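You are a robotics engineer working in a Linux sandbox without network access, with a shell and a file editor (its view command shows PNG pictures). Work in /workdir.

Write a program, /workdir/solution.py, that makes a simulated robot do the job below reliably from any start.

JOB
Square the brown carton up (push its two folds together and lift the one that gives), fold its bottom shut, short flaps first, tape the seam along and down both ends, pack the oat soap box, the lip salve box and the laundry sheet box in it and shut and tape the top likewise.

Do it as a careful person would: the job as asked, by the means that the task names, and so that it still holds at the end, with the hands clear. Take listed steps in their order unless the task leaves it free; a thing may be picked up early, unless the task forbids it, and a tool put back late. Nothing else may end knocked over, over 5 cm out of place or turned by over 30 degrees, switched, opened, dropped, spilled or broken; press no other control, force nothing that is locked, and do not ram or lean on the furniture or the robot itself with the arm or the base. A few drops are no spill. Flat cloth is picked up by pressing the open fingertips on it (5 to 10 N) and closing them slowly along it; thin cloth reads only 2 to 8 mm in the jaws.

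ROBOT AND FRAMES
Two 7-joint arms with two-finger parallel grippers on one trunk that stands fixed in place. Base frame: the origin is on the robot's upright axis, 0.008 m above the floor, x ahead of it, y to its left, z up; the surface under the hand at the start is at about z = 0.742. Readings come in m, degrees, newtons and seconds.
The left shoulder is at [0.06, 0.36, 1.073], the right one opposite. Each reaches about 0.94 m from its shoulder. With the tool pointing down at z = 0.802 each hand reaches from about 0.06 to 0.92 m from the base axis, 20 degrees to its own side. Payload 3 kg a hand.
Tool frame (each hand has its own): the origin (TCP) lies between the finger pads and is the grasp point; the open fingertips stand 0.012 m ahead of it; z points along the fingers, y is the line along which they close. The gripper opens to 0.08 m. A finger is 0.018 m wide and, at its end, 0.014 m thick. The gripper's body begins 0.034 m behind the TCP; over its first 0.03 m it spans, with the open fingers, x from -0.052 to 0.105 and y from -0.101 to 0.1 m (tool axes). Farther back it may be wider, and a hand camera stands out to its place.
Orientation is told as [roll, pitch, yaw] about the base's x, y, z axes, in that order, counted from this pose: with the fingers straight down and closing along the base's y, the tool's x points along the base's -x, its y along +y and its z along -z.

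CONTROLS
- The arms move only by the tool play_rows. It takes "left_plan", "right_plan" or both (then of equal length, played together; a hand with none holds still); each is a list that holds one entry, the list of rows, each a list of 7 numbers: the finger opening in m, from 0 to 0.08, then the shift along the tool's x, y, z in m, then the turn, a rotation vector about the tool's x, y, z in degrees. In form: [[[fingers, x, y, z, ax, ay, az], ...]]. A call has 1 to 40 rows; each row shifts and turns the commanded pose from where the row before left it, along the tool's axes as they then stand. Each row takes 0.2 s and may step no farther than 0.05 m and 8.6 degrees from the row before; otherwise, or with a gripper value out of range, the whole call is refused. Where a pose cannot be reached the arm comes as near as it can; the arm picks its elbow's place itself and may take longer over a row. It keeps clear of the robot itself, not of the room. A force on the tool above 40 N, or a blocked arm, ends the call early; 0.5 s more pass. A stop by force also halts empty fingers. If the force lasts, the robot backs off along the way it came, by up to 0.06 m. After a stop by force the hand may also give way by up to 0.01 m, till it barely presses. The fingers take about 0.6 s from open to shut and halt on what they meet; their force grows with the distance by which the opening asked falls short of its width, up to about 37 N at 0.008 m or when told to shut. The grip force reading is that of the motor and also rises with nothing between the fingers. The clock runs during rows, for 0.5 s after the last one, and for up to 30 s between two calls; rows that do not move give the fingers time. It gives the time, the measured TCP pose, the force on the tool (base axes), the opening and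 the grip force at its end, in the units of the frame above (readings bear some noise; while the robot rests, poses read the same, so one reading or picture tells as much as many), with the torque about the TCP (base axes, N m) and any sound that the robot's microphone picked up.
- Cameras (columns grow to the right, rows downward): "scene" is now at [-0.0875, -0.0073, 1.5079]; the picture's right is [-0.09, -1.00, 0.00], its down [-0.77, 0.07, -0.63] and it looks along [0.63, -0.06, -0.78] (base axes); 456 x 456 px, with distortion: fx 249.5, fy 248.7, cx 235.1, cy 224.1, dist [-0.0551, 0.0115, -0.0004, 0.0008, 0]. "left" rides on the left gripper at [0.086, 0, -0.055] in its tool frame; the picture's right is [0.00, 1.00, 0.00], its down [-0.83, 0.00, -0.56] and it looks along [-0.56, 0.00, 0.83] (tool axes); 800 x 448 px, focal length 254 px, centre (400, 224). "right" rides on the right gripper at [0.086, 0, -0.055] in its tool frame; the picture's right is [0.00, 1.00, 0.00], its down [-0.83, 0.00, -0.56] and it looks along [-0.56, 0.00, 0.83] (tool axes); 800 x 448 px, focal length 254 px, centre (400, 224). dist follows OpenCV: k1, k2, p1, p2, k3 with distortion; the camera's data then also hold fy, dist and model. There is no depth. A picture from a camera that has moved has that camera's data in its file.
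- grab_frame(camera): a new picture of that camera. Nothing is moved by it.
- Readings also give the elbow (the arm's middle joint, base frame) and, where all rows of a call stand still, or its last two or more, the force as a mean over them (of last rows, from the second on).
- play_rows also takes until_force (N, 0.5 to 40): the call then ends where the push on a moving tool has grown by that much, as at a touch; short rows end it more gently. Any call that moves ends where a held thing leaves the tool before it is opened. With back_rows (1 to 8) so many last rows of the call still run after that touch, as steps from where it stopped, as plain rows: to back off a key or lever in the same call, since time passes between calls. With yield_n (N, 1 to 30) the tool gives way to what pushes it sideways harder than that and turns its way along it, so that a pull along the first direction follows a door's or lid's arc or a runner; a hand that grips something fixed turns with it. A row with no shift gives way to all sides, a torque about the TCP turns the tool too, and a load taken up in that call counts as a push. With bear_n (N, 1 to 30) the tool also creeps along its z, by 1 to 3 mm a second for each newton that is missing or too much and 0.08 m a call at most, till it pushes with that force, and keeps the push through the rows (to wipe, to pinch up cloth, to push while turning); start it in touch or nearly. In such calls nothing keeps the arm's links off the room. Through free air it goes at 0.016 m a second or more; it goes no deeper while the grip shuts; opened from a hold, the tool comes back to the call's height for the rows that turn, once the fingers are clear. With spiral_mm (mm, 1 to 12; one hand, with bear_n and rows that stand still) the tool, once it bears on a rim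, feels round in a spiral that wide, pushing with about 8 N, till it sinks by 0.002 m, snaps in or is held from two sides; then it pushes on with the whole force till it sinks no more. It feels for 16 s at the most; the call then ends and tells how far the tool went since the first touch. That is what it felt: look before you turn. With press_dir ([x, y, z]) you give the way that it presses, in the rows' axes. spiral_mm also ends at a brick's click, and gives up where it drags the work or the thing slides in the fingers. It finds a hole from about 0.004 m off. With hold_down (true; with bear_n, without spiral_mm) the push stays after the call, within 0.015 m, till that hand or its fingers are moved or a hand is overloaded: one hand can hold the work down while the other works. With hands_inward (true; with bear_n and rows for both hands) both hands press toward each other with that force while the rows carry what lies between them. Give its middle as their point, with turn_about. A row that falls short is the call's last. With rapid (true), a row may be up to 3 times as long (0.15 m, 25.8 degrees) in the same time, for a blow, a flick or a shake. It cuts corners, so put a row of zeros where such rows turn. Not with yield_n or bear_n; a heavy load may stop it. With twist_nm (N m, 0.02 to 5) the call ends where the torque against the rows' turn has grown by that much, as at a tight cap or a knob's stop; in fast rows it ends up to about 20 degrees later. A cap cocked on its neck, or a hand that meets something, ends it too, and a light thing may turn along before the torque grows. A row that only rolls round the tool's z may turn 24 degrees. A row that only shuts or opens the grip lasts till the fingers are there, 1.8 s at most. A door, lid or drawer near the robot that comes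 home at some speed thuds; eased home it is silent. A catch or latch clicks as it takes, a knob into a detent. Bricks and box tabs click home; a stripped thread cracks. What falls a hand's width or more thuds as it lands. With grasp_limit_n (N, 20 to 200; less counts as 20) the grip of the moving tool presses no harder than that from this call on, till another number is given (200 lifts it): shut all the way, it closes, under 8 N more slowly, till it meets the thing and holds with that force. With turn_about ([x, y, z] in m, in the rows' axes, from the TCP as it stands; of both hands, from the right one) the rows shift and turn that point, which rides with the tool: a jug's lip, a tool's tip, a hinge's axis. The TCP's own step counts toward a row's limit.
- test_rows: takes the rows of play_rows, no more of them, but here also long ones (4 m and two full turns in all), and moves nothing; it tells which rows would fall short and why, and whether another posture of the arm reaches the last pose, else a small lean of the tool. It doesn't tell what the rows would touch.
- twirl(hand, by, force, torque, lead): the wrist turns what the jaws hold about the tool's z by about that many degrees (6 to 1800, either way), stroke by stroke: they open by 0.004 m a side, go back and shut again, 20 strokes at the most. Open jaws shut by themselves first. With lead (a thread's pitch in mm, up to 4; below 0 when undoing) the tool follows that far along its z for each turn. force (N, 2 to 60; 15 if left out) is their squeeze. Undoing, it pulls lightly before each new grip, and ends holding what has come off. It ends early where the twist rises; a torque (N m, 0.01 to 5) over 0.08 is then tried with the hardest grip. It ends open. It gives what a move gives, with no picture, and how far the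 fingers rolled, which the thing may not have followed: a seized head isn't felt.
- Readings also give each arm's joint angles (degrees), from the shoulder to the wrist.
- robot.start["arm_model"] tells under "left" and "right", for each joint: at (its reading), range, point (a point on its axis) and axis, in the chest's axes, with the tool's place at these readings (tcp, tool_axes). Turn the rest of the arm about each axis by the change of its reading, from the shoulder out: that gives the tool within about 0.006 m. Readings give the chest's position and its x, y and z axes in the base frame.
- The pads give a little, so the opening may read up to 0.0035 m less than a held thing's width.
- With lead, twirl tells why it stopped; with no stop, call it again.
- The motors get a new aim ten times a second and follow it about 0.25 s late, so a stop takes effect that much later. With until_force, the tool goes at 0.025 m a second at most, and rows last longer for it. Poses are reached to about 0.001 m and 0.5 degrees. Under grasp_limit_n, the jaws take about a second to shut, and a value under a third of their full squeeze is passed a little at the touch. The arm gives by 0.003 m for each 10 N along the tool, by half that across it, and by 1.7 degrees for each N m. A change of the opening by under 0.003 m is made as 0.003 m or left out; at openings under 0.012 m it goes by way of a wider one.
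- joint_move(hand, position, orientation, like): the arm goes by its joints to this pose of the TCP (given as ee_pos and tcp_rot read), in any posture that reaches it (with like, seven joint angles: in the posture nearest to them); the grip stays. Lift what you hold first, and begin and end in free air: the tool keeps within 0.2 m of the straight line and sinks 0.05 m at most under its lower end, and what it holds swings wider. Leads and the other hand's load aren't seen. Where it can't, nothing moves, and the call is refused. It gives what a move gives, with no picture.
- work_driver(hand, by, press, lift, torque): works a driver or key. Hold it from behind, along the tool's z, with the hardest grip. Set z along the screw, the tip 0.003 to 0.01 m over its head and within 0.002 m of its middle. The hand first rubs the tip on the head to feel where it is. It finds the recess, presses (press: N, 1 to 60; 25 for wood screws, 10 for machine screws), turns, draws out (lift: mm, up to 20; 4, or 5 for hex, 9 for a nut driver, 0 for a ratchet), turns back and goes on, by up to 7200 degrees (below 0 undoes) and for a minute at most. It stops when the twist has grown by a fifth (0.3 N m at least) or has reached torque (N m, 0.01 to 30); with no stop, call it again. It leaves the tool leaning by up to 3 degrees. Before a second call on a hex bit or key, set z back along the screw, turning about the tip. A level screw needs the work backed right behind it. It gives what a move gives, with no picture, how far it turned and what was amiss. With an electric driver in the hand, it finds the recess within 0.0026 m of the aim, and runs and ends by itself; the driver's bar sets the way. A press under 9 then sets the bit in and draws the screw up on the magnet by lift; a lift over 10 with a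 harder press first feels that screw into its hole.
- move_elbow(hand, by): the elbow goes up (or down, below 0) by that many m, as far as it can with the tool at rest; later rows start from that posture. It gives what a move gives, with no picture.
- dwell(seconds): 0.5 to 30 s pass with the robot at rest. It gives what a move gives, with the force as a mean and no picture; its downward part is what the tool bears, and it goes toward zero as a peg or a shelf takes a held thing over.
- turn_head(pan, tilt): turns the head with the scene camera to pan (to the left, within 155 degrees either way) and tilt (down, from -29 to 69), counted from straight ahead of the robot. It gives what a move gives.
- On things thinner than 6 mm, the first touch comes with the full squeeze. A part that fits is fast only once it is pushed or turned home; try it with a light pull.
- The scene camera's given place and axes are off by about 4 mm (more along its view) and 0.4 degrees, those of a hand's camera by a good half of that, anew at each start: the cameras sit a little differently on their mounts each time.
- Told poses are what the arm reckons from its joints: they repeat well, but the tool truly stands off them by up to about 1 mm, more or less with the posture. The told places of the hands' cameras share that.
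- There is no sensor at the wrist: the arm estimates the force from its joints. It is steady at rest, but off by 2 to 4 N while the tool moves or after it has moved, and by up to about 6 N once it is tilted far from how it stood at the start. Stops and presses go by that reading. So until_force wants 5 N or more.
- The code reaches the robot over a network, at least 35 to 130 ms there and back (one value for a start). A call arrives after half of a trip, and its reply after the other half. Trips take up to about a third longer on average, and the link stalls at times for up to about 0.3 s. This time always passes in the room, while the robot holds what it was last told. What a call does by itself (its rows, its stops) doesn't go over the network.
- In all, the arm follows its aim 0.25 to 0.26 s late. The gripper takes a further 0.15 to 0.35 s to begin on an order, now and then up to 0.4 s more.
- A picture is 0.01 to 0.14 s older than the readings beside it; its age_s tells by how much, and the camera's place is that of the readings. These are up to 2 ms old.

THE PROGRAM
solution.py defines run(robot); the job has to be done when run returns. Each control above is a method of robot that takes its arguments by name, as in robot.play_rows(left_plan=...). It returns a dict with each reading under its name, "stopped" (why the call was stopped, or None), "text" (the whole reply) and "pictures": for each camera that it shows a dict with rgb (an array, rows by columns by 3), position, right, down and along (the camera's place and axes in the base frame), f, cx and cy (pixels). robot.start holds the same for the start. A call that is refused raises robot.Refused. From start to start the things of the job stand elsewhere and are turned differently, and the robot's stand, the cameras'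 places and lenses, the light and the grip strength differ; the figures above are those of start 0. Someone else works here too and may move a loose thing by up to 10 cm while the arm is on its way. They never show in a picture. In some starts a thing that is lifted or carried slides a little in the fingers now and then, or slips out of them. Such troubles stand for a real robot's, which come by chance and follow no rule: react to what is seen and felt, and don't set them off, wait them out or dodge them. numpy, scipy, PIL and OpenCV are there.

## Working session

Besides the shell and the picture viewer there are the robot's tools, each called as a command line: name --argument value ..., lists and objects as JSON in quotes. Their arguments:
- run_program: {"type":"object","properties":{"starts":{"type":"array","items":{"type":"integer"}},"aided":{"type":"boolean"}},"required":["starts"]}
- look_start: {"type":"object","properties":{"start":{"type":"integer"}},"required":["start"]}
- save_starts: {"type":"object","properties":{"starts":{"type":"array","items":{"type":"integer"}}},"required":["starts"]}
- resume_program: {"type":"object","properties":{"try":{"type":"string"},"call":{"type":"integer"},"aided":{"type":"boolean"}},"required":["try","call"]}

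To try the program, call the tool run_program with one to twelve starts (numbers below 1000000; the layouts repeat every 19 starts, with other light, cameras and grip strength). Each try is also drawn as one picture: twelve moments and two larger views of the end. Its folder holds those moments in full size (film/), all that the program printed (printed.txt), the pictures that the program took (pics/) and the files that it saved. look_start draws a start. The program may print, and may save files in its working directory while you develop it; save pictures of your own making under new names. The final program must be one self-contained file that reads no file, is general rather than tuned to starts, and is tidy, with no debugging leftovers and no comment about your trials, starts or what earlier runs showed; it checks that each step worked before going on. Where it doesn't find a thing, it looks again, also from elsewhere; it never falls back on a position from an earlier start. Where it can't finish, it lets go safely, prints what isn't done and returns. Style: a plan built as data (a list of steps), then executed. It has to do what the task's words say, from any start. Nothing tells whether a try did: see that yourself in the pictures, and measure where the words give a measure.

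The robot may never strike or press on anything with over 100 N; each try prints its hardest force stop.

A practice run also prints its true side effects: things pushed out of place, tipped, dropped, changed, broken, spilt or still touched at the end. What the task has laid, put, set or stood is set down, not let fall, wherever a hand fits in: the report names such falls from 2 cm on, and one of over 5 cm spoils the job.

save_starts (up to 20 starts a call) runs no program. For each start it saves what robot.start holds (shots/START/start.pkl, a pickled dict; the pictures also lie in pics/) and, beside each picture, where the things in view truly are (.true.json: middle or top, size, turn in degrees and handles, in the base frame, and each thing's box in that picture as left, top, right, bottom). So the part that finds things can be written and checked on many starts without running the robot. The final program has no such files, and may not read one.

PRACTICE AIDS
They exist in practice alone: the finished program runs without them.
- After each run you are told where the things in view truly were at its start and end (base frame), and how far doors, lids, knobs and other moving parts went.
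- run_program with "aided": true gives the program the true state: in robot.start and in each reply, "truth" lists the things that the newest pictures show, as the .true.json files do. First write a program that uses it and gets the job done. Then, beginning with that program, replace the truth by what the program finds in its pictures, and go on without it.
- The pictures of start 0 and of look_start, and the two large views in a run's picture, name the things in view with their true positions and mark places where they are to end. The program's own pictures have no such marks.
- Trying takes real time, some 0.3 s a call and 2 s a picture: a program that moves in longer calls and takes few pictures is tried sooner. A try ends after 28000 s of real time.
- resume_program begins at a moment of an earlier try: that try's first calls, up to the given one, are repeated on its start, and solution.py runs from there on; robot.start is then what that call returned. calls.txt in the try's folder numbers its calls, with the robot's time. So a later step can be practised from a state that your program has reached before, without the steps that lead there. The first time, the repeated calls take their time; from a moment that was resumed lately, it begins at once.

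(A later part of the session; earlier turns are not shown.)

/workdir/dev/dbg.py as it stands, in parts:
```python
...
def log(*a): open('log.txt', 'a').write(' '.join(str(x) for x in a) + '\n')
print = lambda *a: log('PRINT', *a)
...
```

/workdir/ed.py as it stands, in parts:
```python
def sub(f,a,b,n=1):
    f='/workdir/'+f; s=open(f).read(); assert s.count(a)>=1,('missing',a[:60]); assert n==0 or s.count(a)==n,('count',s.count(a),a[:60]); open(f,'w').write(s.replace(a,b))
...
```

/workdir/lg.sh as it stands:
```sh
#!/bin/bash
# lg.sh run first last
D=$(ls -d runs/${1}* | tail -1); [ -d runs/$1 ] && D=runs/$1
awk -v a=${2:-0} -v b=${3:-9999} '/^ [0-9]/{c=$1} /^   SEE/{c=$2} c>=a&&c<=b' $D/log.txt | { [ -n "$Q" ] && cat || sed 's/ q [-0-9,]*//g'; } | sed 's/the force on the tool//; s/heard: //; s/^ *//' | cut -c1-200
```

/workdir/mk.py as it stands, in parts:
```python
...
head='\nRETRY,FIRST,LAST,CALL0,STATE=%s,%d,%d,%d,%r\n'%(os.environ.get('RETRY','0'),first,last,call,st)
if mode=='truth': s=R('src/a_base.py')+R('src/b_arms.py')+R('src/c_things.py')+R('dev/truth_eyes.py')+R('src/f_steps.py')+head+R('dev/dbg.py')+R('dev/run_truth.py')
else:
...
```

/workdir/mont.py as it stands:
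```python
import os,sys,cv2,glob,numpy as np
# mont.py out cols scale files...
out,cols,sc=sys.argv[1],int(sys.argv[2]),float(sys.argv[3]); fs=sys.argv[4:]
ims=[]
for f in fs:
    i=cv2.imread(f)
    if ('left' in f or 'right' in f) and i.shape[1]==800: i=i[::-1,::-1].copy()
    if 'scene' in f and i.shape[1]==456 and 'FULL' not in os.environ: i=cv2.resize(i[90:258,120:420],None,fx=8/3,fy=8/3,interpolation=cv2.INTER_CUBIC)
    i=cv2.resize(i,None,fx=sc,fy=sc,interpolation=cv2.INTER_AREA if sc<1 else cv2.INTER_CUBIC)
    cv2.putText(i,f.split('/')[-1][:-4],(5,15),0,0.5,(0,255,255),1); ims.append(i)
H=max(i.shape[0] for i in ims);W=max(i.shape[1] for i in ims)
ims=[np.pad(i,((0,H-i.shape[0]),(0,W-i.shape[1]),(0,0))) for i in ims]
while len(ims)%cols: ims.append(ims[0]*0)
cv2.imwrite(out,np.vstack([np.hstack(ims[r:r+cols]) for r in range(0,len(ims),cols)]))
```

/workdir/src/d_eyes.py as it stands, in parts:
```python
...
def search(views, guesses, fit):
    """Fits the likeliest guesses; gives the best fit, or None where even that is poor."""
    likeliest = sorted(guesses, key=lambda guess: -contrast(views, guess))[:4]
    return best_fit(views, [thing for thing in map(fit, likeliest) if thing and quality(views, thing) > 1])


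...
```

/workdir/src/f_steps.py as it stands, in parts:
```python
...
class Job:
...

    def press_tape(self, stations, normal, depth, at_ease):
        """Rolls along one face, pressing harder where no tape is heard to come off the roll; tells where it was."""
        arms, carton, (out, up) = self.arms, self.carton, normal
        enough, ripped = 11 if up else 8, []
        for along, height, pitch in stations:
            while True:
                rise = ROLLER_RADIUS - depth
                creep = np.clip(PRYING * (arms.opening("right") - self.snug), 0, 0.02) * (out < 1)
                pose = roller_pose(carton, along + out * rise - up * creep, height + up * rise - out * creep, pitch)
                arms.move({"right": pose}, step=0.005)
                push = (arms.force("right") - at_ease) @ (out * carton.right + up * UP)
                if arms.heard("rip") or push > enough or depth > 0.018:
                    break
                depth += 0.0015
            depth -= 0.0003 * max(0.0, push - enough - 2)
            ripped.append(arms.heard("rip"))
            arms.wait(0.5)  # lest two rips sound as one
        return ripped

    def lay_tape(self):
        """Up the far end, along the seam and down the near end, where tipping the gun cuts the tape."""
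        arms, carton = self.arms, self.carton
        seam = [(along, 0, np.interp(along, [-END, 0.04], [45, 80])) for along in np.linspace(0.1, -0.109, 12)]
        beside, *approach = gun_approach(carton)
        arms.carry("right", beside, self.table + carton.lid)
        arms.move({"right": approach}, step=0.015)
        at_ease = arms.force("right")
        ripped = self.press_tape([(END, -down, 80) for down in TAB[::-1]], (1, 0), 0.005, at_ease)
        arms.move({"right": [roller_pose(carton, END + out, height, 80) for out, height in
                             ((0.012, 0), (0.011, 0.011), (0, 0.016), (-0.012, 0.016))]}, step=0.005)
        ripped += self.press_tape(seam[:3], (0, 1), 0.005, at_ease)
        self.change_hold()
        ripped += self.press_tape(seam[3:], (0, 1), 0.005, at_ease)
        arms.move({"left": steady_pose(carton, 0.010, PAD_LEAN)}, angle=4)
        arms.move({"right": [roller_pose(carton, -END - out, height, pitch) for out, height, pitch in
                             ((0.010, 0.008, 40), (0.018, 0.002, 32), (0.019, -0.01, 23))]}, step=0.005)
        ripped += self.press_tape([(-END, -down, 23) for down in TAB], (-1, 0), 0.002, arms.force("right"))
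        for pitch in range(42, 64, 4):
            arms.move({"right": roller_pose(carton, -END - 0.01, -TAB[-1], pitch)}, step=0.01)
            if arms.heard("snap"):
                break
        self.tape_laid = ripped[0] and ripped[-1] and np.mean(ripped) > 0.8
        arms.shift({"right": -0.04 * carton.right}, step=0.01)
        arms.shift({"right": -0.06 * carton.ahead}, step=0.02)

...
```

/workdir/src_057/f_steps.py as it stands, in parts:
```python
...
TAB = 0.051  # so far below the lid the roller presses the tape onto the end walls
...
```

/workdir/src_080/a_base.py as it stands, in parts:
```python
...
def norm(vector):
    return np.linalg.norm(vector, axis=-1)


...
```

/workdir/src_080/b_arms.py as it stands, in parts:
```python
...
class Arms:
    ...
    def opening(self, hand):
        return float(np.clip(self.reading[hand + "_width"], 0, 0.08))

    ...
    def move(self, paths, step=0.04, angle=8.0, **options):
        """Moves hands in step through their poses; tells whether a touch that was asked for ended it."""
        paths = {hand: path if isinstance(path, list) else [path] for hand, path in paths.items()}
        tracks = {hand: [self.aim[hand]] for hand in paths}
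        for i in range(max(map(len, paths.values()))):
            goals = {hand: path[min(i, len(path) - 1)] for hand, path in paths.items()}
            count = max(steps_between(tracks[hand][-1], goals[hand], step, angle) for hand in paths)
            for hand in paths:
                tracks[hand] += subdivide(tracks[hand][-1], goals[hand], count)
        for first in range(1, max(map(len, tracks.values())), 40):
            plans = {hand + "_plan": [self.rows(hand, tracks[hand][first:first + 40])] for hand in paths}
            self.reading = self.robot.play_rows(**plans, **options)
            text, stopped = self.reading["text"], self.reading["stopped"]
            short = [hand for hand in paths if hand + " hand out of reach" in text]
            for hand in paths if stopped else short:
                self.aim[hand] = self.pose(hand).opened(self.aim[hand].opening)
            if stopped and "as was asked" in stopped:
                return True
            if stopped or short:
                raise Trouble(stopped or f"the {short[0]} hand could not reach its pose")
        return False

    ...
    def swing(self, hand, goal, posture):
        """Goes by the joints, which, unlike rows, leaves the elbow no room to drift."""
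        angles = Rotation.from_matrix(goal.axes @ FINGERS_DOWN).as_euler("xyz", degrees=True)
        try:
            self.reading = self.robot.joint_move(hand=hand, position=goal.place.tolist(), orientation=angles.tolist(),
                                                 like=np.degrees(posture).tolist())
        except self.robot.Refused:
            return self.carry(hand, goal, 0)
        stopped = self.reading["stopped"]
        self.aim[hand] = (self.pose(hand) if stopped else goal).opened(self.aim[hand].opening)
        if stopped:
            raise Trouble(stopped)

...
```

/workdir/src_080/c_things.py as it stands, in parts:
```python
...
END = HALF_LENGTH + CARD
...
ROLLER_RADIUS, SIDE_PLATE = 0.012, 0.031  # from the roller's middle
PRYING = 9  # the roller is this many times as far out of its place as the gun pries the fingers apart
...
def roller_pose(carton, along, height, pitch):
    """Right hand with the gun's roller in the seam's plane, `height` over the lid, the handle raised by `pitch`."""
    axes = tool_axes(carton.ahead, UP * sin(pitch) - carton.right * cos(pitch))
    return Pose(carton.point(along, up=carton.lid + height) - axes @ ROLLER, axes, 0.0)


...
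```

```bash
cd /workdir && cat > dev/e72.py <<'EOF'
import glob,re,numpy as np,sys
for d in sorted(sum((glob.glob('/workdir/runs/'+a+'*') for a in sys.argv[1:]),[])):
    try: L=open(d+'/log.txt').read().split('\n')
    except Exception: continue
    P=[i for i,l in enumerate(L) if 'pressed' in l]
    for a,i in [(a,b) for a,b in zip(P,P[1:]) if L[a].count(',')==8]:
        get=lambda l:(lambda m:m and (np.array(eval(m[1])),np.array(eval(m[2])),float(m[3]),'rip' in l.replace('grip',''),'snap' in l))(re.search(r'\| r (\S+) F (\S+) w([\d.]+)',l))
        N=[g for g in map(get,L[a+2:i]) if g]; C=[g for g in map(get,L[i+1:i+11]) if g]
        u=(C[0][0]-N[0][0])*[1,1,0]; u=u/np.linalg.norm(u); f0=N[0][1]
        S=[]
        for p,f,w,r,s in C:
            S.append('%.0f/%.1f%s'%(-(f-f0)@u,w,'S' if s else ''))
            if s: break
        print(d[-13:].replace('_start',':').split('/')[-1],'near',' '.join('%.0f/%.1f'%(-(f-f0)@u,w) for p,f,w,r,s in N if r),'| cut',' '.join(S))
EOF
python3 dev/e72.py 076 077 078 079 081 | cut -c1-170
```

```text
076:106 near 4/22.0 2/22.0 3/22.0 | cut 0/22.0 -0/22.0 2/22.0S
076:106 near 6/22.0 5/22.0 7/22.0 | cut 3/22.0 1/22.0 5/22.0S
076:108 near 4/21.9 4/21.9 3/22.2 | cut 3/22.2 1/22.2 2/22.2 6/22.2S
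076:108 near 6/21.9 3/21.9 4/22.2 | cut 2/22.2 2/22.2 1/22.2S
076:120 near 4/22.1 5/22.1 4/22.1 | cut 0/22.1 0/22.1 0/22.1 2/22.1S
076:120 near 5/22.1 5/22.1 4/22.1 | cut -0/22.1 0/22.1 -0/22.1 0/22.1S
076:127 near 4/22.0 3/22.0 4/22.0 | cut 1/22.0 1/22.0 4/22.0S
076:127 near 4/22.0 4/22.0 3/22.0 | cut 1/22.0 -0/22.0 3/22.0S
076:129 near 4/22.0 3/22.0 2/22.0 | cut 3/22.0 2/22.0 5/22.0S
076:129 near 1/22.0 3/22.0 3/22.0 | cut 2/22.0 0/22.0 4/22.0S
076:132 near 4/22.0 4/22.0 6/22.0 | cut 0/22.0 3/22.0 3/22.0S
076:132 near 3/22.0 4/22.0 6/22.0 | cut 2/22.0 2/22.0 4/22.0S
077:111 near 5/22.0 4/22.0 4/22.0 | cut 3/22.0 3/22.0 5/22.0S
077:111 near 7/22.0 5/22.0 4/22.0 | cut 3/22.0 3/22.0 2/22.0S
077:130 near 2/22.1 5/22.1 4/22.1 | cut 1/22.1 1/22.1 2/22.1S
077:130 near 4/22.1 4/22.1 4/22.1 | cut 2/22.1 -0/22.1 2/22.1S
077:133 near 4/22.8 3/22.8 4/23.0 | cut -0/23.1 0/23.1 -1/23.1 1/23.1S
077:134 near 6/21.8 4/21.8 6/21.8 | cut 2/22.2 5/22.2 5/22.2S
077:134 near 6/21.8 5/21.8 5/21.8 | cut 3/21.8 5/21.8 6/21.8S
077:135 near 6/22.0 4/22.0 4/22.0 | cut 3/22.0 4/22.0 5/22.0S
077:135 near 4/22.0 6/22.0 5/22.0 | cut 0/22.0 2/22.0 2/22.0S
077:136 near 5/22.0 4/22.0 4/22.0 | cut 1/22.1 2/22.1 5/22.1S
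077:136 near 6/22.0 6/22.1 4/22.1 | cut 1/22.1 -0/22.1 1/22.1 3/22.1S
077:137 near 4/22.1 7/22.1 6/22.1 | cut 1/22.1 2/22.1 5/22.1S
077:137 near 2/22.1 4/22.1 3/22.1 | cut 2/22.1 2/22.1 4/22.1S
077:138 near 3/22.0 4/22.0 5/22.1 | cut 2/22.1 -1/22.1 2/22.1S
077:138 near 5/22.0 4/22.1 5/22.1 | cut 2/22.1 2/22.1 1/22.1 4/22.1S
078:133 near 7/22.4 4/22.6 4/22.6 | cut 1/22.7 1/22.7 1/22.7S
078:140 near 4/22.0 5/22.0 3/22.0 | cut 4/22.1 2/22.1 5/22.0S
078:140 near 2/22.0 2/22.0 6/22.0 | cut 1/22.1 -0/22.1 5/22.1S
078:141 near 5/22.1 5/22.1 4/22.1 | cut 1/22.1 1/22.1 2/22.1S
078:141 near 5/22.1 3/22.1 1/22.1 | cut -1/22.1 -1/22.1 0/22.1 1/22.1S
078:142 near 4/22.1 5/22.1 2/22.1 | cut 0/22.1 -2/22.1 0/22.1 1/22.1 3/22.1S
078:142 near 3/22.1 3/22.1 3/22.1 | cut 0/22.1 -1/22.1 -1/22.1 2/22.1 1/22.1S
078:143 near 3/22.1 4/22.1 5/22.1 | cut -3/22.1 -3/22.1 -2/22.1 1/22.1S
078:143 near 7/22.1 5/22.1 7/22.1 | cut 2/22.1 4/22.1 3/22.1 3/22.1 2/22.1S
078:145 near 6/22.1 5/22.1 5/22.1 | cut 2/22.1 2/22.1 3/22.1S
078:145 near 2/22.1 5/22.1 5/22.1 | cut 2/22.1 2/22.1 5/22.1S
078:147 near 3/22.0 6/22.0 5/22.0 | cut 2/22.0 2/22.0 2/22.0S
078:147 near 5/22.0 8/22.0 6/22.0 | cut 5/22.0 5/22.0 5/22.0 7/22.0S
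078:150 near 3/22.0 5/22.0 2/22.1 | cut -0/22.1 0/22.1 1/22.1S
078:150 near 3/22.0 5/22.0 4/22.0 | cut 2/22.1 -1/22.1 2/22.1S
079:133 near 3/22.7 4/22.7 4/22.9 | cut -1/23.0 1/23.0 0/23.0 0/23.0S
079:133 near 2/22.3 4/22.6 2/22.8 | cut -0/22.9 0/22.9 -1/22.9 -1/22.9 1/22.9S
081:1003 near 4/23.0 5/24.1 5/24.5 | cut 2/24.1 1/24.1 2/24.1 2/23.8 4/23.4 8/23.8 -0/22.3 1/22.3 -0/22.3S
081:1009 near 5/22.0 5/22.0 4/22.0 | cut 2/22.0 2/22.0 4/22.0S
```

```bash
cd /workdir && cp -r src src_081 && python3 - <<'EOF'
from ed import *
f='src/f_steps.py'
sub(f,'''    def press_tape(self, stations, normal, depth, at_ease):''','''    def creep(self):
        """How far the roller is out of its place, as the gun pries the fingers apart."""
        return np.clip(PRYING * (self.arms.opening("right") - self.snug), 0, 0.02)

    def press_tape(self, stations, normal, depth, at_ease):''')
sub(f,'''                rise = ROLLER_RADIUS - depth
                creep = np.clip(PRYING * (arms.opening("right") - self.snug), 0, 0.02) * (out < 1)
                pose = roller_pose(carton, along + out * rise - up * creep, height + up * rise - out * creep, pitch)
''','''                rise, lag = ROLLER_RADIUS - depth, self.creep() * (out < 1)
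                pose = roller_pose(carton, along + out * rise - up * lag, height + up * rise - out * lag, pitch)
''')
sub(f,'or depth > 0.018:','or depth > 0.018 + self.creep():')
sub(f,'''            arms.move({"right": roller_pose(carton, -END - 0.01, -TAB[-1], pitch)}, step=0.01)
''','''            along, height = np.multiply([0.85, 0.5], self.creep()) - [END + 0.01, TAB[-1]]
            arms.move({"right": roller_pose(carton, along, height, pitch)}, step=0.01)
''')
EOF
python3 mk.py dev 8 8 081_start1003
```

```text
resume 081_start1003 102
```

resume_program --try "081_start1003" --call 102 --aided true

```text
start 1003: the program ran to its end; ended at 403 s after 104 calls; force stops 0; side effects: none; picture: runs/082_start1003/film.png
truly, at the start (base frame, m): brown carton middle [0.691, -0.191, 0.76], turned -99.0 degrees; oat soap box middle [0.608, 0.09, 0.778], turned -75.0 degrees; brown carton inside top [0.647, -0.184, 0.836], turned -99.0 degrees; lip salve box middle [0.69, 0.105, 0.773], turned -84.0 degrees; laundry sheet box middle [0.769, 0.12, 0.777], turned -77.0 degrees; brown carton back bottom flap middle [0.581, -0.325, 0.769], turned to 0.0 degrees (shut 90.0, open 0.0); brown carton back wall middle [0.668, -0.339, 0.769], turned to 178.0 degrees (shut 90.0, open 0.0); brown carton front bottom flap middle [0.604, -0.177, 0.76], turned to 0.0 degrees (shut 90.0, open 0.0); brown carton left bottom flap middle [0.613, -0.143, 0.766], turned to 0.0 degrees (shut 90.0, open 0.0); toiletries tray middle [0.686, 0.105, 0.763], turned -79.0 degrees; brown carton back top flap middle [0.756, -0.352, 0.769], turned to 0.0 degrees (shut 90.0, open 0.0); brown carton left wall middle [0.697, -0.156, 0.766], turned to 2.0 degrees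 (shut 90.0, open 0.0); brown carton front top flap middle [0.779, -0.204, 0.76], turned to 0.0 degrees (shut 90.0, open 0.0); brown carton left top flap middle [0.781, -0.169, 0.766], turned to 0.0 degrees (shut 90.0, open 0.0)
truly, at the end (base frame, m): brown carton middle [0.675, -0.225, 0.884], turned 11.0 degrees; oat soap box middle [0.608, 0.09, 0.778], turned -75.0 degrees; brown carton inside top [0.66, -0.15, 0.929], turned 11.0 degrees; lip salve box middle [0.69, 0.105, 0.773], turned -84.0 degrees; laundry sheet box middle [0.769, 0.12, 0.777], turned -77.0 degrees; brown carton front bottom flap middle [0.668, -0.188, 0.935], turned to 90.3 degrees (shut 90.0, open 0.0); brown carton back bottom flap middle [0.659, -0.111, 0.935], turned to 90.2 degrees (shut 90.0, open 0.0); brown carton left bottom flap middle [0.591, -0.165, 0.931], turned to 90.0 degrees (shut 90.0, open 0.0); brown carton right bottom flap middle [0.735, -0.134, 0.931], turned to 90.0 degrees (shut 90.0, open 0.0); brown carton back wall middle [0.651, -0.073, 0.884], turned to 92.3 degrees (shut 90.0, open 0.0); brown carton left wall middle [0.553, -0.17, 0.884], turned to 87.7 degrees (shut 90.0, open 0.0); brown carton right wall middle [0.773, -0.128, 0.884], turned to 87.7 degrees (shut 90.0, open 0.0); brown carton front top flap middle [0.675, -0.225, 0.796], turned to 1.0 degrees (shut 90.0, open 0.0); brown carton back top flap middle [0.652, -0.074, 0.796], turned to 0.8 degrees (shut 90.0, open 0.0); brown carton left top flap middle [0.553, -0.17, 0.8], turned to 0.1 degrees (shut 90.0, open 0.0)
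truly, parts that move: brown carton back bottom flap turns from 90 (shut) to 0 (open) degrees: 0 at the start, -1.5 to 90.3 on the way, 90.2 at the end; brown carton back wall turns from 90 (shut) to 0 (open) degrees: 178 at the start, 46.5 to 178 on the way, 92.3 at the end; brown carton front bottom flap turns from 90 (shut) to 0 (open) degrees: 0 at the start, -1.5 to 90.4 on the way, 90.3 at the end; brown carton left bottom flap turns from 90 (shut) to 0 (open) degrees: 0 at the start, 0 to 143 on the way, 90 at the end; brown carton back top flap turns from 90 (shut) to 0 (open) degrees: 0 at the start, 0 to 0.9 on the way, 0.8 at the end; brown carton left wall turns from 90 (shut) to 0 (open) degrees: 2 at the start, 2 to 133.5 on the way, 87.7 at the end; brown carton front top flap turns from 90 (shut) to 0 (open) degrees: 0 at the start, 0 to 1 on the way, 1 at the end; brown carton left top flap turns from 90 (shut) to 0 (open) degrees: 0 at the start, 0 to 0.1 on the way, 0.1 at the end
```

```bash
cd /workdir && python3 dev/e71.py 082; python3 dev/e72.py 082; ./lg.sh 082_start1003 119 212 | sed 's/| l [^|]*|/|/' | grep -v "| l" | cut -c1-150
```

```text
082:1003 w22.0 5:2 6:3 7:4 9:4 10:4+ 11:4+ 13:3+ 15:3++ 17:4++ 18:3+++ 19:4+++R / 19:2+++R / 19:1+++ 21:2+++R
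082:1003 near 4/23.0 4/23.4 4/23.8 | cut 4/24.5S
SEE 119 carton r0 true (662,-152,758) 99.9 inv c88.2 f88,88,52,52 err 1,2,1/-0.2 c1 f-2,-0,1,0 q0.80,0.65
SEE 122 carton r0.05 true (662,-151,758) 99.9 inv c88.2 f90,90,90,90 err 4,-0,1/-0.3 c-0 f0,0,0,-0 q0.71,0.95
123 t270 | r 753,-565,1089 F 0,0,0 w79.9
124 t272 | r 812,-583,902 F 1,1,0 w79.9
SEE 125 gun r0.16 true (810,-579,758) -7.0 roll 0 err 2,-1,1/-0.1 q0.93,0.98
126 t276 | r 811,-579,788 F 2,1,1 w60.1
127 t278 | r 811,-579,788 F 2,0,3 w22.0
128 t279 | r 811,-578,888 F 0,1,-5 w22.0
129 t283 | r 771,-284,1121 F 3,-0,-4 w22.0
130 t289 | r 799,-128,1074 F 5,0,-4 w22.0
131 t291 | r 786,-130,1074 F 7,0,-4 w22.0
132 t291 | r 785,-131,1075 F 8,1,-4 w22.0
133 t292 | r 784,-131,1075 F 9,2,-4 w22.0
134 t293 | r 782,-131,1074 F 9,2,-3 w22.0
135 t294 | r 781,-131,1074 F 9,2,-3 w22.3
136 t294 | r 780,-132,1075 F 9,2,-4 w22.3
137 t295 | r 778,-132,1075 F 8,2,-3 w22.3
138 t296 | r 776,-132,1075 F 8,2,-3 w22.7
139 t297 | r 775,-133,1074 F 9,2,-4 w22.7
140 t298 | r 773,-133,1074 F 8,1,-3 w23.0
141 t298 | r 772,-133,1075 F 9,2,-4 w23.0 rip
142 t300 | r 772,-133,1075 F 9,2,-4 w23.0
143 t301 | r 772,-133,1092 F 7,0,-5 w23.0 rip
144 t302 | r 772,-133,1092 F 7,0,-6 w23.0
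145 t303 | r 772,-133,1111 F 6,1,-6 w23.0
146 t304 | r 770,-133,1111 F 7,2,-6 w23.0 rip
147 t305 | r 770,-133,1111 F 7,2,-5 w23.0
pressed 1,1,1
148 t308 | r 767,-134,1137 F 5,1,-4 w22.0
149 t309 | r 765,-133,1134 F 5,0,8 w22.0 rip
150 t310 | r 765,-133,1134 F 5,0,8 w22.0
151 t312 | r 747,-136,1134 F 6,1,8 w22.0 rip
152 t313 | r 746,-136,1134 F 6,1,8 w22.0
153 t314 | r 728,-140,1134 F 6,1,9 w22.0 rip
154 t315 | r 728,-140,1134 F 6,1,9 w22.0
pressed 1,1,1
155 t317 | r 728,-140,1134 F 6,1,10 w22.0
156 t318 | r 728,-140,1134 F 5,1,10 w22.0
157 t323 | r 728,-140,1134 F 4,1,9 w22.0
158 t326 | r 728,-140,1134 F 4,1,9 w22.0
159 t328 | r 728,-140,1134 F 4,1,8 w22.0
160 t329 | r 709,-143,1134 F 5,1,9 w22.0 rip
161 t330 | r 709,-143,1134 F 5,1,9 w22.0
162 t332 | r 679,-148,1133 F 7,1,10 w22.0 rip
163 t334 | r 678,-148,1133 F 6,1,10 w22.0
164 t336 | r 646,-153,1131 F 6,2,8 w22.0 rip
165 t336 | r 646,-153,1132 F 6,2,8 w22.0
166 t338 | r 615,-158,1128 F 6,1,7 w22.0 rip
167 t340 | r 615,-158,1128 F 6,1,7 w22.0
168 t342 | r 582,-164,1124 F 7,2,4 w22.3 rip
169 t343 | r 582,-164,1124 F 7,2,4 w22.3
170 t345 | r 548,-170,1119 F 6,1,5 w22.3 rip
171 t346 | r 548,-170,1119 F 6,1,5 w22.3
172 t348 | r 516,-176,1113 F 5,1,2 w22.3 rip
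174 t351 | r 486,-181,1106 F 5,0,3 w22.3 rip
176 t354 | r 456,-186,1099 F 6,0,0 w22.3 rip
pressed 1,1,1,1,1,1,1,1,1
179 t361 | r 384,-199,1029 F 4,0,-2 w22.0
180 t362 | r 392,-197,1029 F -0,-0,-4 w22.7
181 t363 | r 394,-197,1036 F 0,-1,-5 w23.0
182 t364 | r 395,-196,1038 F -0,-1,-4 w23.0 rip
184 t366 | r 395,-196,1019 F 1,-1,-2 w23.0
185 t367 | r 396,-197,1019 F 0,-0,-3 w23.4 rip
187 t369 | r 397,-196,1005 F 1,-1,-2 w23.4
188 t370 | r 398,-196,1005 F -0,-1,-3 w23.8 rip
pressed 1,1,1
190 t373 | r 447,-188,1045 F -0,0,-4 w24.5 snap
191 t375 | r 408,-194,1045 F 5,0,-3 w24.5
192 t376 | r 418,-254,1045 F 3,1,-4 w24.5
193 t378 | r 417,-254,1170 F 3,-1,-6 w24.5
198 t389 | r 810,-580,839 F 0,-0,-0 w22.0
199 t392 | r 811,-580,801 F 1,1,-1 w22.0 stopped in row 13 (right hand):  changed by as much as was asked; the commanded pose now lies on the row's li
200 t394 | r 810,-580,801 F 2,1,1 w59.8
201 t396 | r 754,-563,1088 F 1,0,-1 w59.8
202 t399 | r 690,-282,1203 F 1,-1,-0 w59.8
204 t403 | r 689,-283,1204 F 1,1,0 w79.9
SEE 206 carton r0.25 true (663,-149,758) 101.0 inv c87.7 f90,90,90,90 err 0,1,1/-0.2 c0 f0,0,-0,-0 q0.81,0.90
SEE 206 carton r0.25 true (663,-149,758) 101.0 inv c87.7 f90,90,90,90 err 1,1,1/-0.3 c0 f-3,-2,-45,-46 q0.79,0.75
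taped 1.00
STOPPED
```

```bash
cd /workdir && cat runs/080_start1003*/printed.txt; wc -l runs/080_start1003*/calls.txt; awk '{print $1,$2,$4}' runs/080_start1003*/calls.txt | tail -150 | tr '\n' ';' | sed 's/play_rows/p/g; s/joint_move/J/g; s/dwell/d/g'; ls runs/080_start1003*/pics | grep png | tail -40 | tr '\n' ' '
```

```text
Could not tape the bottom's seam along and down both ends: the tape does not hold all along
Could not tape the bottom's seam along and down both ends: the tape does not hold all along
Could not tape the bottom's seam along and down both ends: the tape does not hold all along
Could not tape the bottom's seam along and down both ends: the right hand could not reach its pose
Could not tape the bottom's seam along and down both ends: the right hand could not reach its pose
Could not tape the bottom's seam along and down both ends: the right hand could not reach its pose
Could not tape the bottom's seam along and down both ends: the right hand could not reach its pose
Could not tape the bottom's seam along and down both ends: the right hand could not reach its pose
Not done: tape the bottom's seam along and down both ends; turn the carton over; pack the oat soap box; pack the lip salve box; pack the laundry sheet box; fold the top's short flaps; fold the top's long flaps; tape the top's seam along and down both ends; take the hands away
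529 runs/080_start1003/calls.txt
380 682.5 p;381 685.2 p;382 687.4 p;383 688.8 p;384 689.8 d;385 691.8 p;386 692.9 d;387 694.8 p;388 695.9 d;389 697.9 p;390 698.9 d;391 701.1 p;392 702.1 d;393 704.1 p;394 705.1 d;395 706.9 p;396 708.0 d;397 709.9 p;398 711.0 d;399 713.0 p;400 714.0 d;401 715.4 p;402 720.4 p;403 721.3 p;404 722.3 p;405 723.0 p;406 723.8 p;407 724.6 p;408 725.6 d;409 727.0 p;410 727.8 p;411 728.8 d;412 730.2 p;413 731.0 p;414 731.7 p;415 732.8 d;416 734.2 p;417 735.1 p;418 736.1 p;419 737.0 p;420 738.0 p;421 739.0 p;422 740.4 p;423 741.5 p;424 743.3 p;425 744.9 p;426 746.8 p;427 748.0 p;428 750.3 J;429 757.0 p;430 760.1 p;431 762.3 p;432 765.5 p;433 768.4 J;434 770.9 J;435 772.8 p;436 772.9 grab_frame;437 772.9 grab_frame;438 773.9 p;439 775.0 p;440 777.6 J;441 780.0 J;442 782.9 J;443 785.2 J;444 785.2 grab_frame;445 785.3 grab_frame;446 787.7 J;447 790.2 J;448 793.9 J;449 795.3 p;450 795.4 grab_frame;451 795.5 grab_frame;452 799.1 p;453 799.1 grab_frame;454 799.2 grab_frame;455 802.3 J;456 804.0 p;457 804.0 grab_frame;458 806.7 p;459 807.6 J;460 809.4 p;461 809.4 grab_frame;462 813.0 p;463 814.2 p;464 815.5 p;465 817.7 p;466 820.5 J;467 821.6 p;468 822.8 p;469 826.3 J;470 829.2 J;471 831.5 J;472 831.5 grab_frame;473 831.6 grab_frame;474 834.2 J;475 837.1 J;476 839.2 p;477 839.3 grab_frame;478 843.1 p;479 844.3 p;480 845.5 p;481 847.5 p;482 850.2 J;483 851.6 p;484 852.5 J;485 855.2 J;486 857.6 J;487 857.7 grab_frame;488 857.7 grab_frame;489 860.1 J;490 863.0 J;491 865.0 p;492 865.0 grab_frame;493 868.8 p;494 870.1 p;495 871.2 p;496 873.2 p;497 876.0 J;498 876.9 p;499 877.8 J;500 880.5 J;501 882.8 J;502 882.9 grab_frame;503 882.9 grab_frame;504 885.3 J;505 888.3 J;506 890.1 p;507 890.2 grab_frame;508 894.1 p;509 895.4 p;510 896.6 p;511 898.6 p;512 901.3 J;513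 902.3 p;514 903.2 J;515 906.1 J;516 908.4 J;517 908.5 grab_frame;518 908.5 grab_frame;519 910.9 J;520 913.8 J;521 915.6 p;522 915.7 grab_frame;523 919.7 p;524 921.0 p;525 922.1 p;526 924.1 p;527 926.9 J;528 928.0 p;529 928.9 J;257_left.png 258_right.png 263_left.png 264_right.png 266_left.png 267_right.png 271_right.png 275_right.png 367_left.png 368_right.png 375_left.png 376_right.png 382_left.png 383_right.png 385_left.png 386_right.png 389_right.png 393_right.png 483_left.png 484_right.png 491_left.png 492_right.png 497_left.png 498_right.png 500_left.png 501_right.png 505_right.png 509_right.png 520_left.png 521_right.png 525_right.png 536_left.png 537_right.png 541_right.png 551_left.png 552_right.png 556_right.png 567_left.png 568_right.png 572_right.png 
```

View /workdir/runs/080_start1003/film.png

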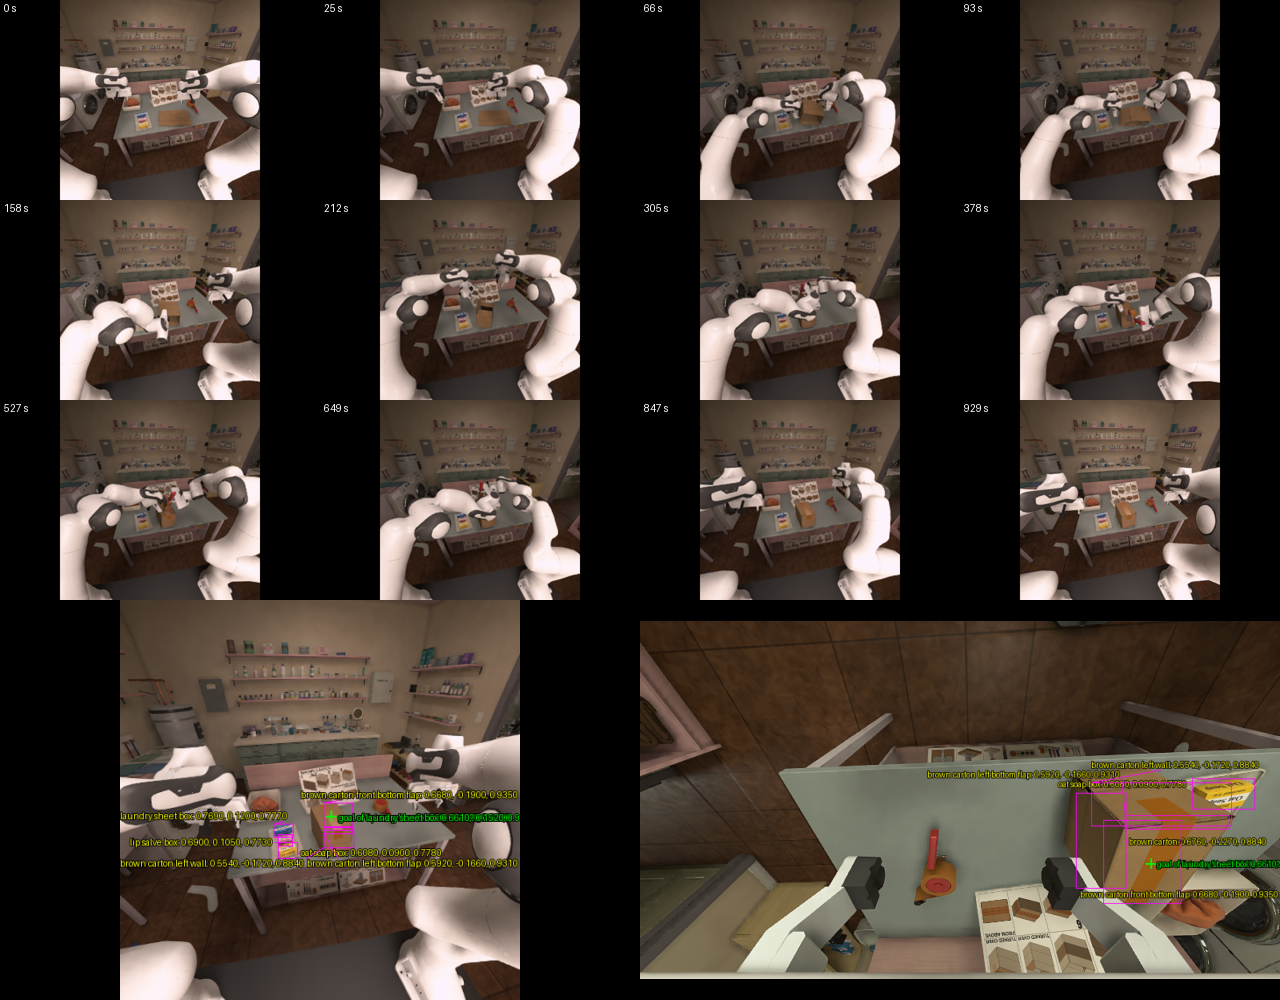

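```bash
cd /workdir && for d in runs/07[6-9]* runs/081*; do echo -n "$(basename $d) "; grep "SEE.* gun r0.16" $d/log.txt | sed 's/.*true //; s/ roll.*//' | uniq | tr '\n' ' '; echo; done; python3 mont.py m.png 2 0.8 runs/080_start1009/pics/{360_left,361_right,366_left,367_right,374_left,375_right,386_left,387_right}.png; awk '{print $1,$2,$4}' runs/080_start1009*/calls.txt | sed -n 305,365p | tr '\n' ';' | sed 's/play_rows/p/g; s/joint_move/J/g; s/dwell/d/g'
```

```text
076_start106 (730,-576,756) -5.0 (731,-575,756) -4.0 
076_start108 (598,-679,751) -14.0 (649,-672,751) -3.0 (598,-680,751) -14.0 (599,-678,751) -13.0 
076_start111 
076_start120 (717,-543,745) 35.0 (717,-541,745) 36.0 
076_start127 (598,-679,751) -14.0 (624,-674,751) -9.0 (599,-679,751) -14.0 (600,-679,751) -13.0 (658,-385,751) 19.0 (675,-493,751) 12.0 (580,-691,751) -9.0 (594,-673,751) -55.0 (600,-679,751) -13.0 
076_start129 (810,-579,758) -7.0 (811,-581,758) -7.0 
076_start130 
076_start132 (641,-537,744) -3.0 (642,-538,744) -3.0 
077_start111 (656,-704,754) 2.0 (656,-704,754) 3.0 
077_start130 (656,-704,754) 2.0 (656,-705,754) 2.0 
077_start133 (716,-595,742) 2.0 
077_start134 (644,-477,760) -10.0 
077_start135 (559,-662,757) 9.0 
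077_start136 (713,-540,743) -3.0 
077_start137 (657,-612,759) -6.0 (659,-613,759) -6.0 
077_start138 (548,-453,758) -13.0 
078_start133 (716,-595,742) 2.0 (682,-652,742) 6.0 (676,-640,742) 4.0 (672,-624,742) 2.0 (667,-610,742) 0.0 (663,-597,742) -1.0 (660,-581,742) -3.0 (657,-568,742) -5.0 
078_start140 (677,-610,751) 3.0 
078_start141 (631,-568,749) -10.0 (634,-568,749) -10.0 
078_start142 (638,-650,751) 21.0 (637,-650,751) 21.0 
078_start143 (727,-467,760) -9.0 (727,-468,760) -9.0 
078_start145 (674,-410,745) 7.0 (675,-410,745) 7.0 
078_start147 (586,-471,741) -12.0 (586,-470,741) -11.0 
078_start150 (611,-634,748) 17.0 (612,-635,748) 17.0 
079_start133 (716,-595,742) 2.0 (660,-707,742) 30.0 (717,-594,742) 3.0 
081_start1003 (810,-579,758) -7.0 
081_start1009 (559,-662,757) 9.0 
305 636.0 p;306 636.1 grab_frame;307 636.2 grab_frame;308 641.9 p;309 647.5 d;310 649.1 p;311 650.6 p;312 652.2 J;313 654.3 J;314 655.5 p;315 655.6 grab_frame;316 655.8 grab_frame;317 672.4 J;318 674.0 J;319 675.8 p;320 676.0 grab_frame;321 676.1 grab_frame;322 684.8 p;323 687.5 p;324 689.0 p;325 691.1 p;326 693.3 J;327 696.1 J;328 696.2 grab_frame;329 696.3 grab_frame;330 700.1 J;331 705.9 p;332 707.1 p;333 708.4 p;334 712.6 J;335 715.7 J;336 718.7 J;337 721.4 J;338 721.5 grab_frame;339 721.7 grab_frame;340 724.9 J;341 727.6 J;342 730.0 J;343 735.5 p;344 737.5 p;345 738.7 p;346 740.8 J;347 743.6 J;348 746.6 J;349 748.7 J;350 748.8 grab_frame;351 748.9 grab_frame;352 752.9 J;353 755.6 J;354 758.1 J;355 763.5 p;356 765.6 p;357 766.8 p;358 769.0 J;359 771.7 J;360 774.7 J;361 776.9 J;362 777.0 grab_frame;363 777.1 grab_frame;364 780.4 J;365 783.1 J;
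```

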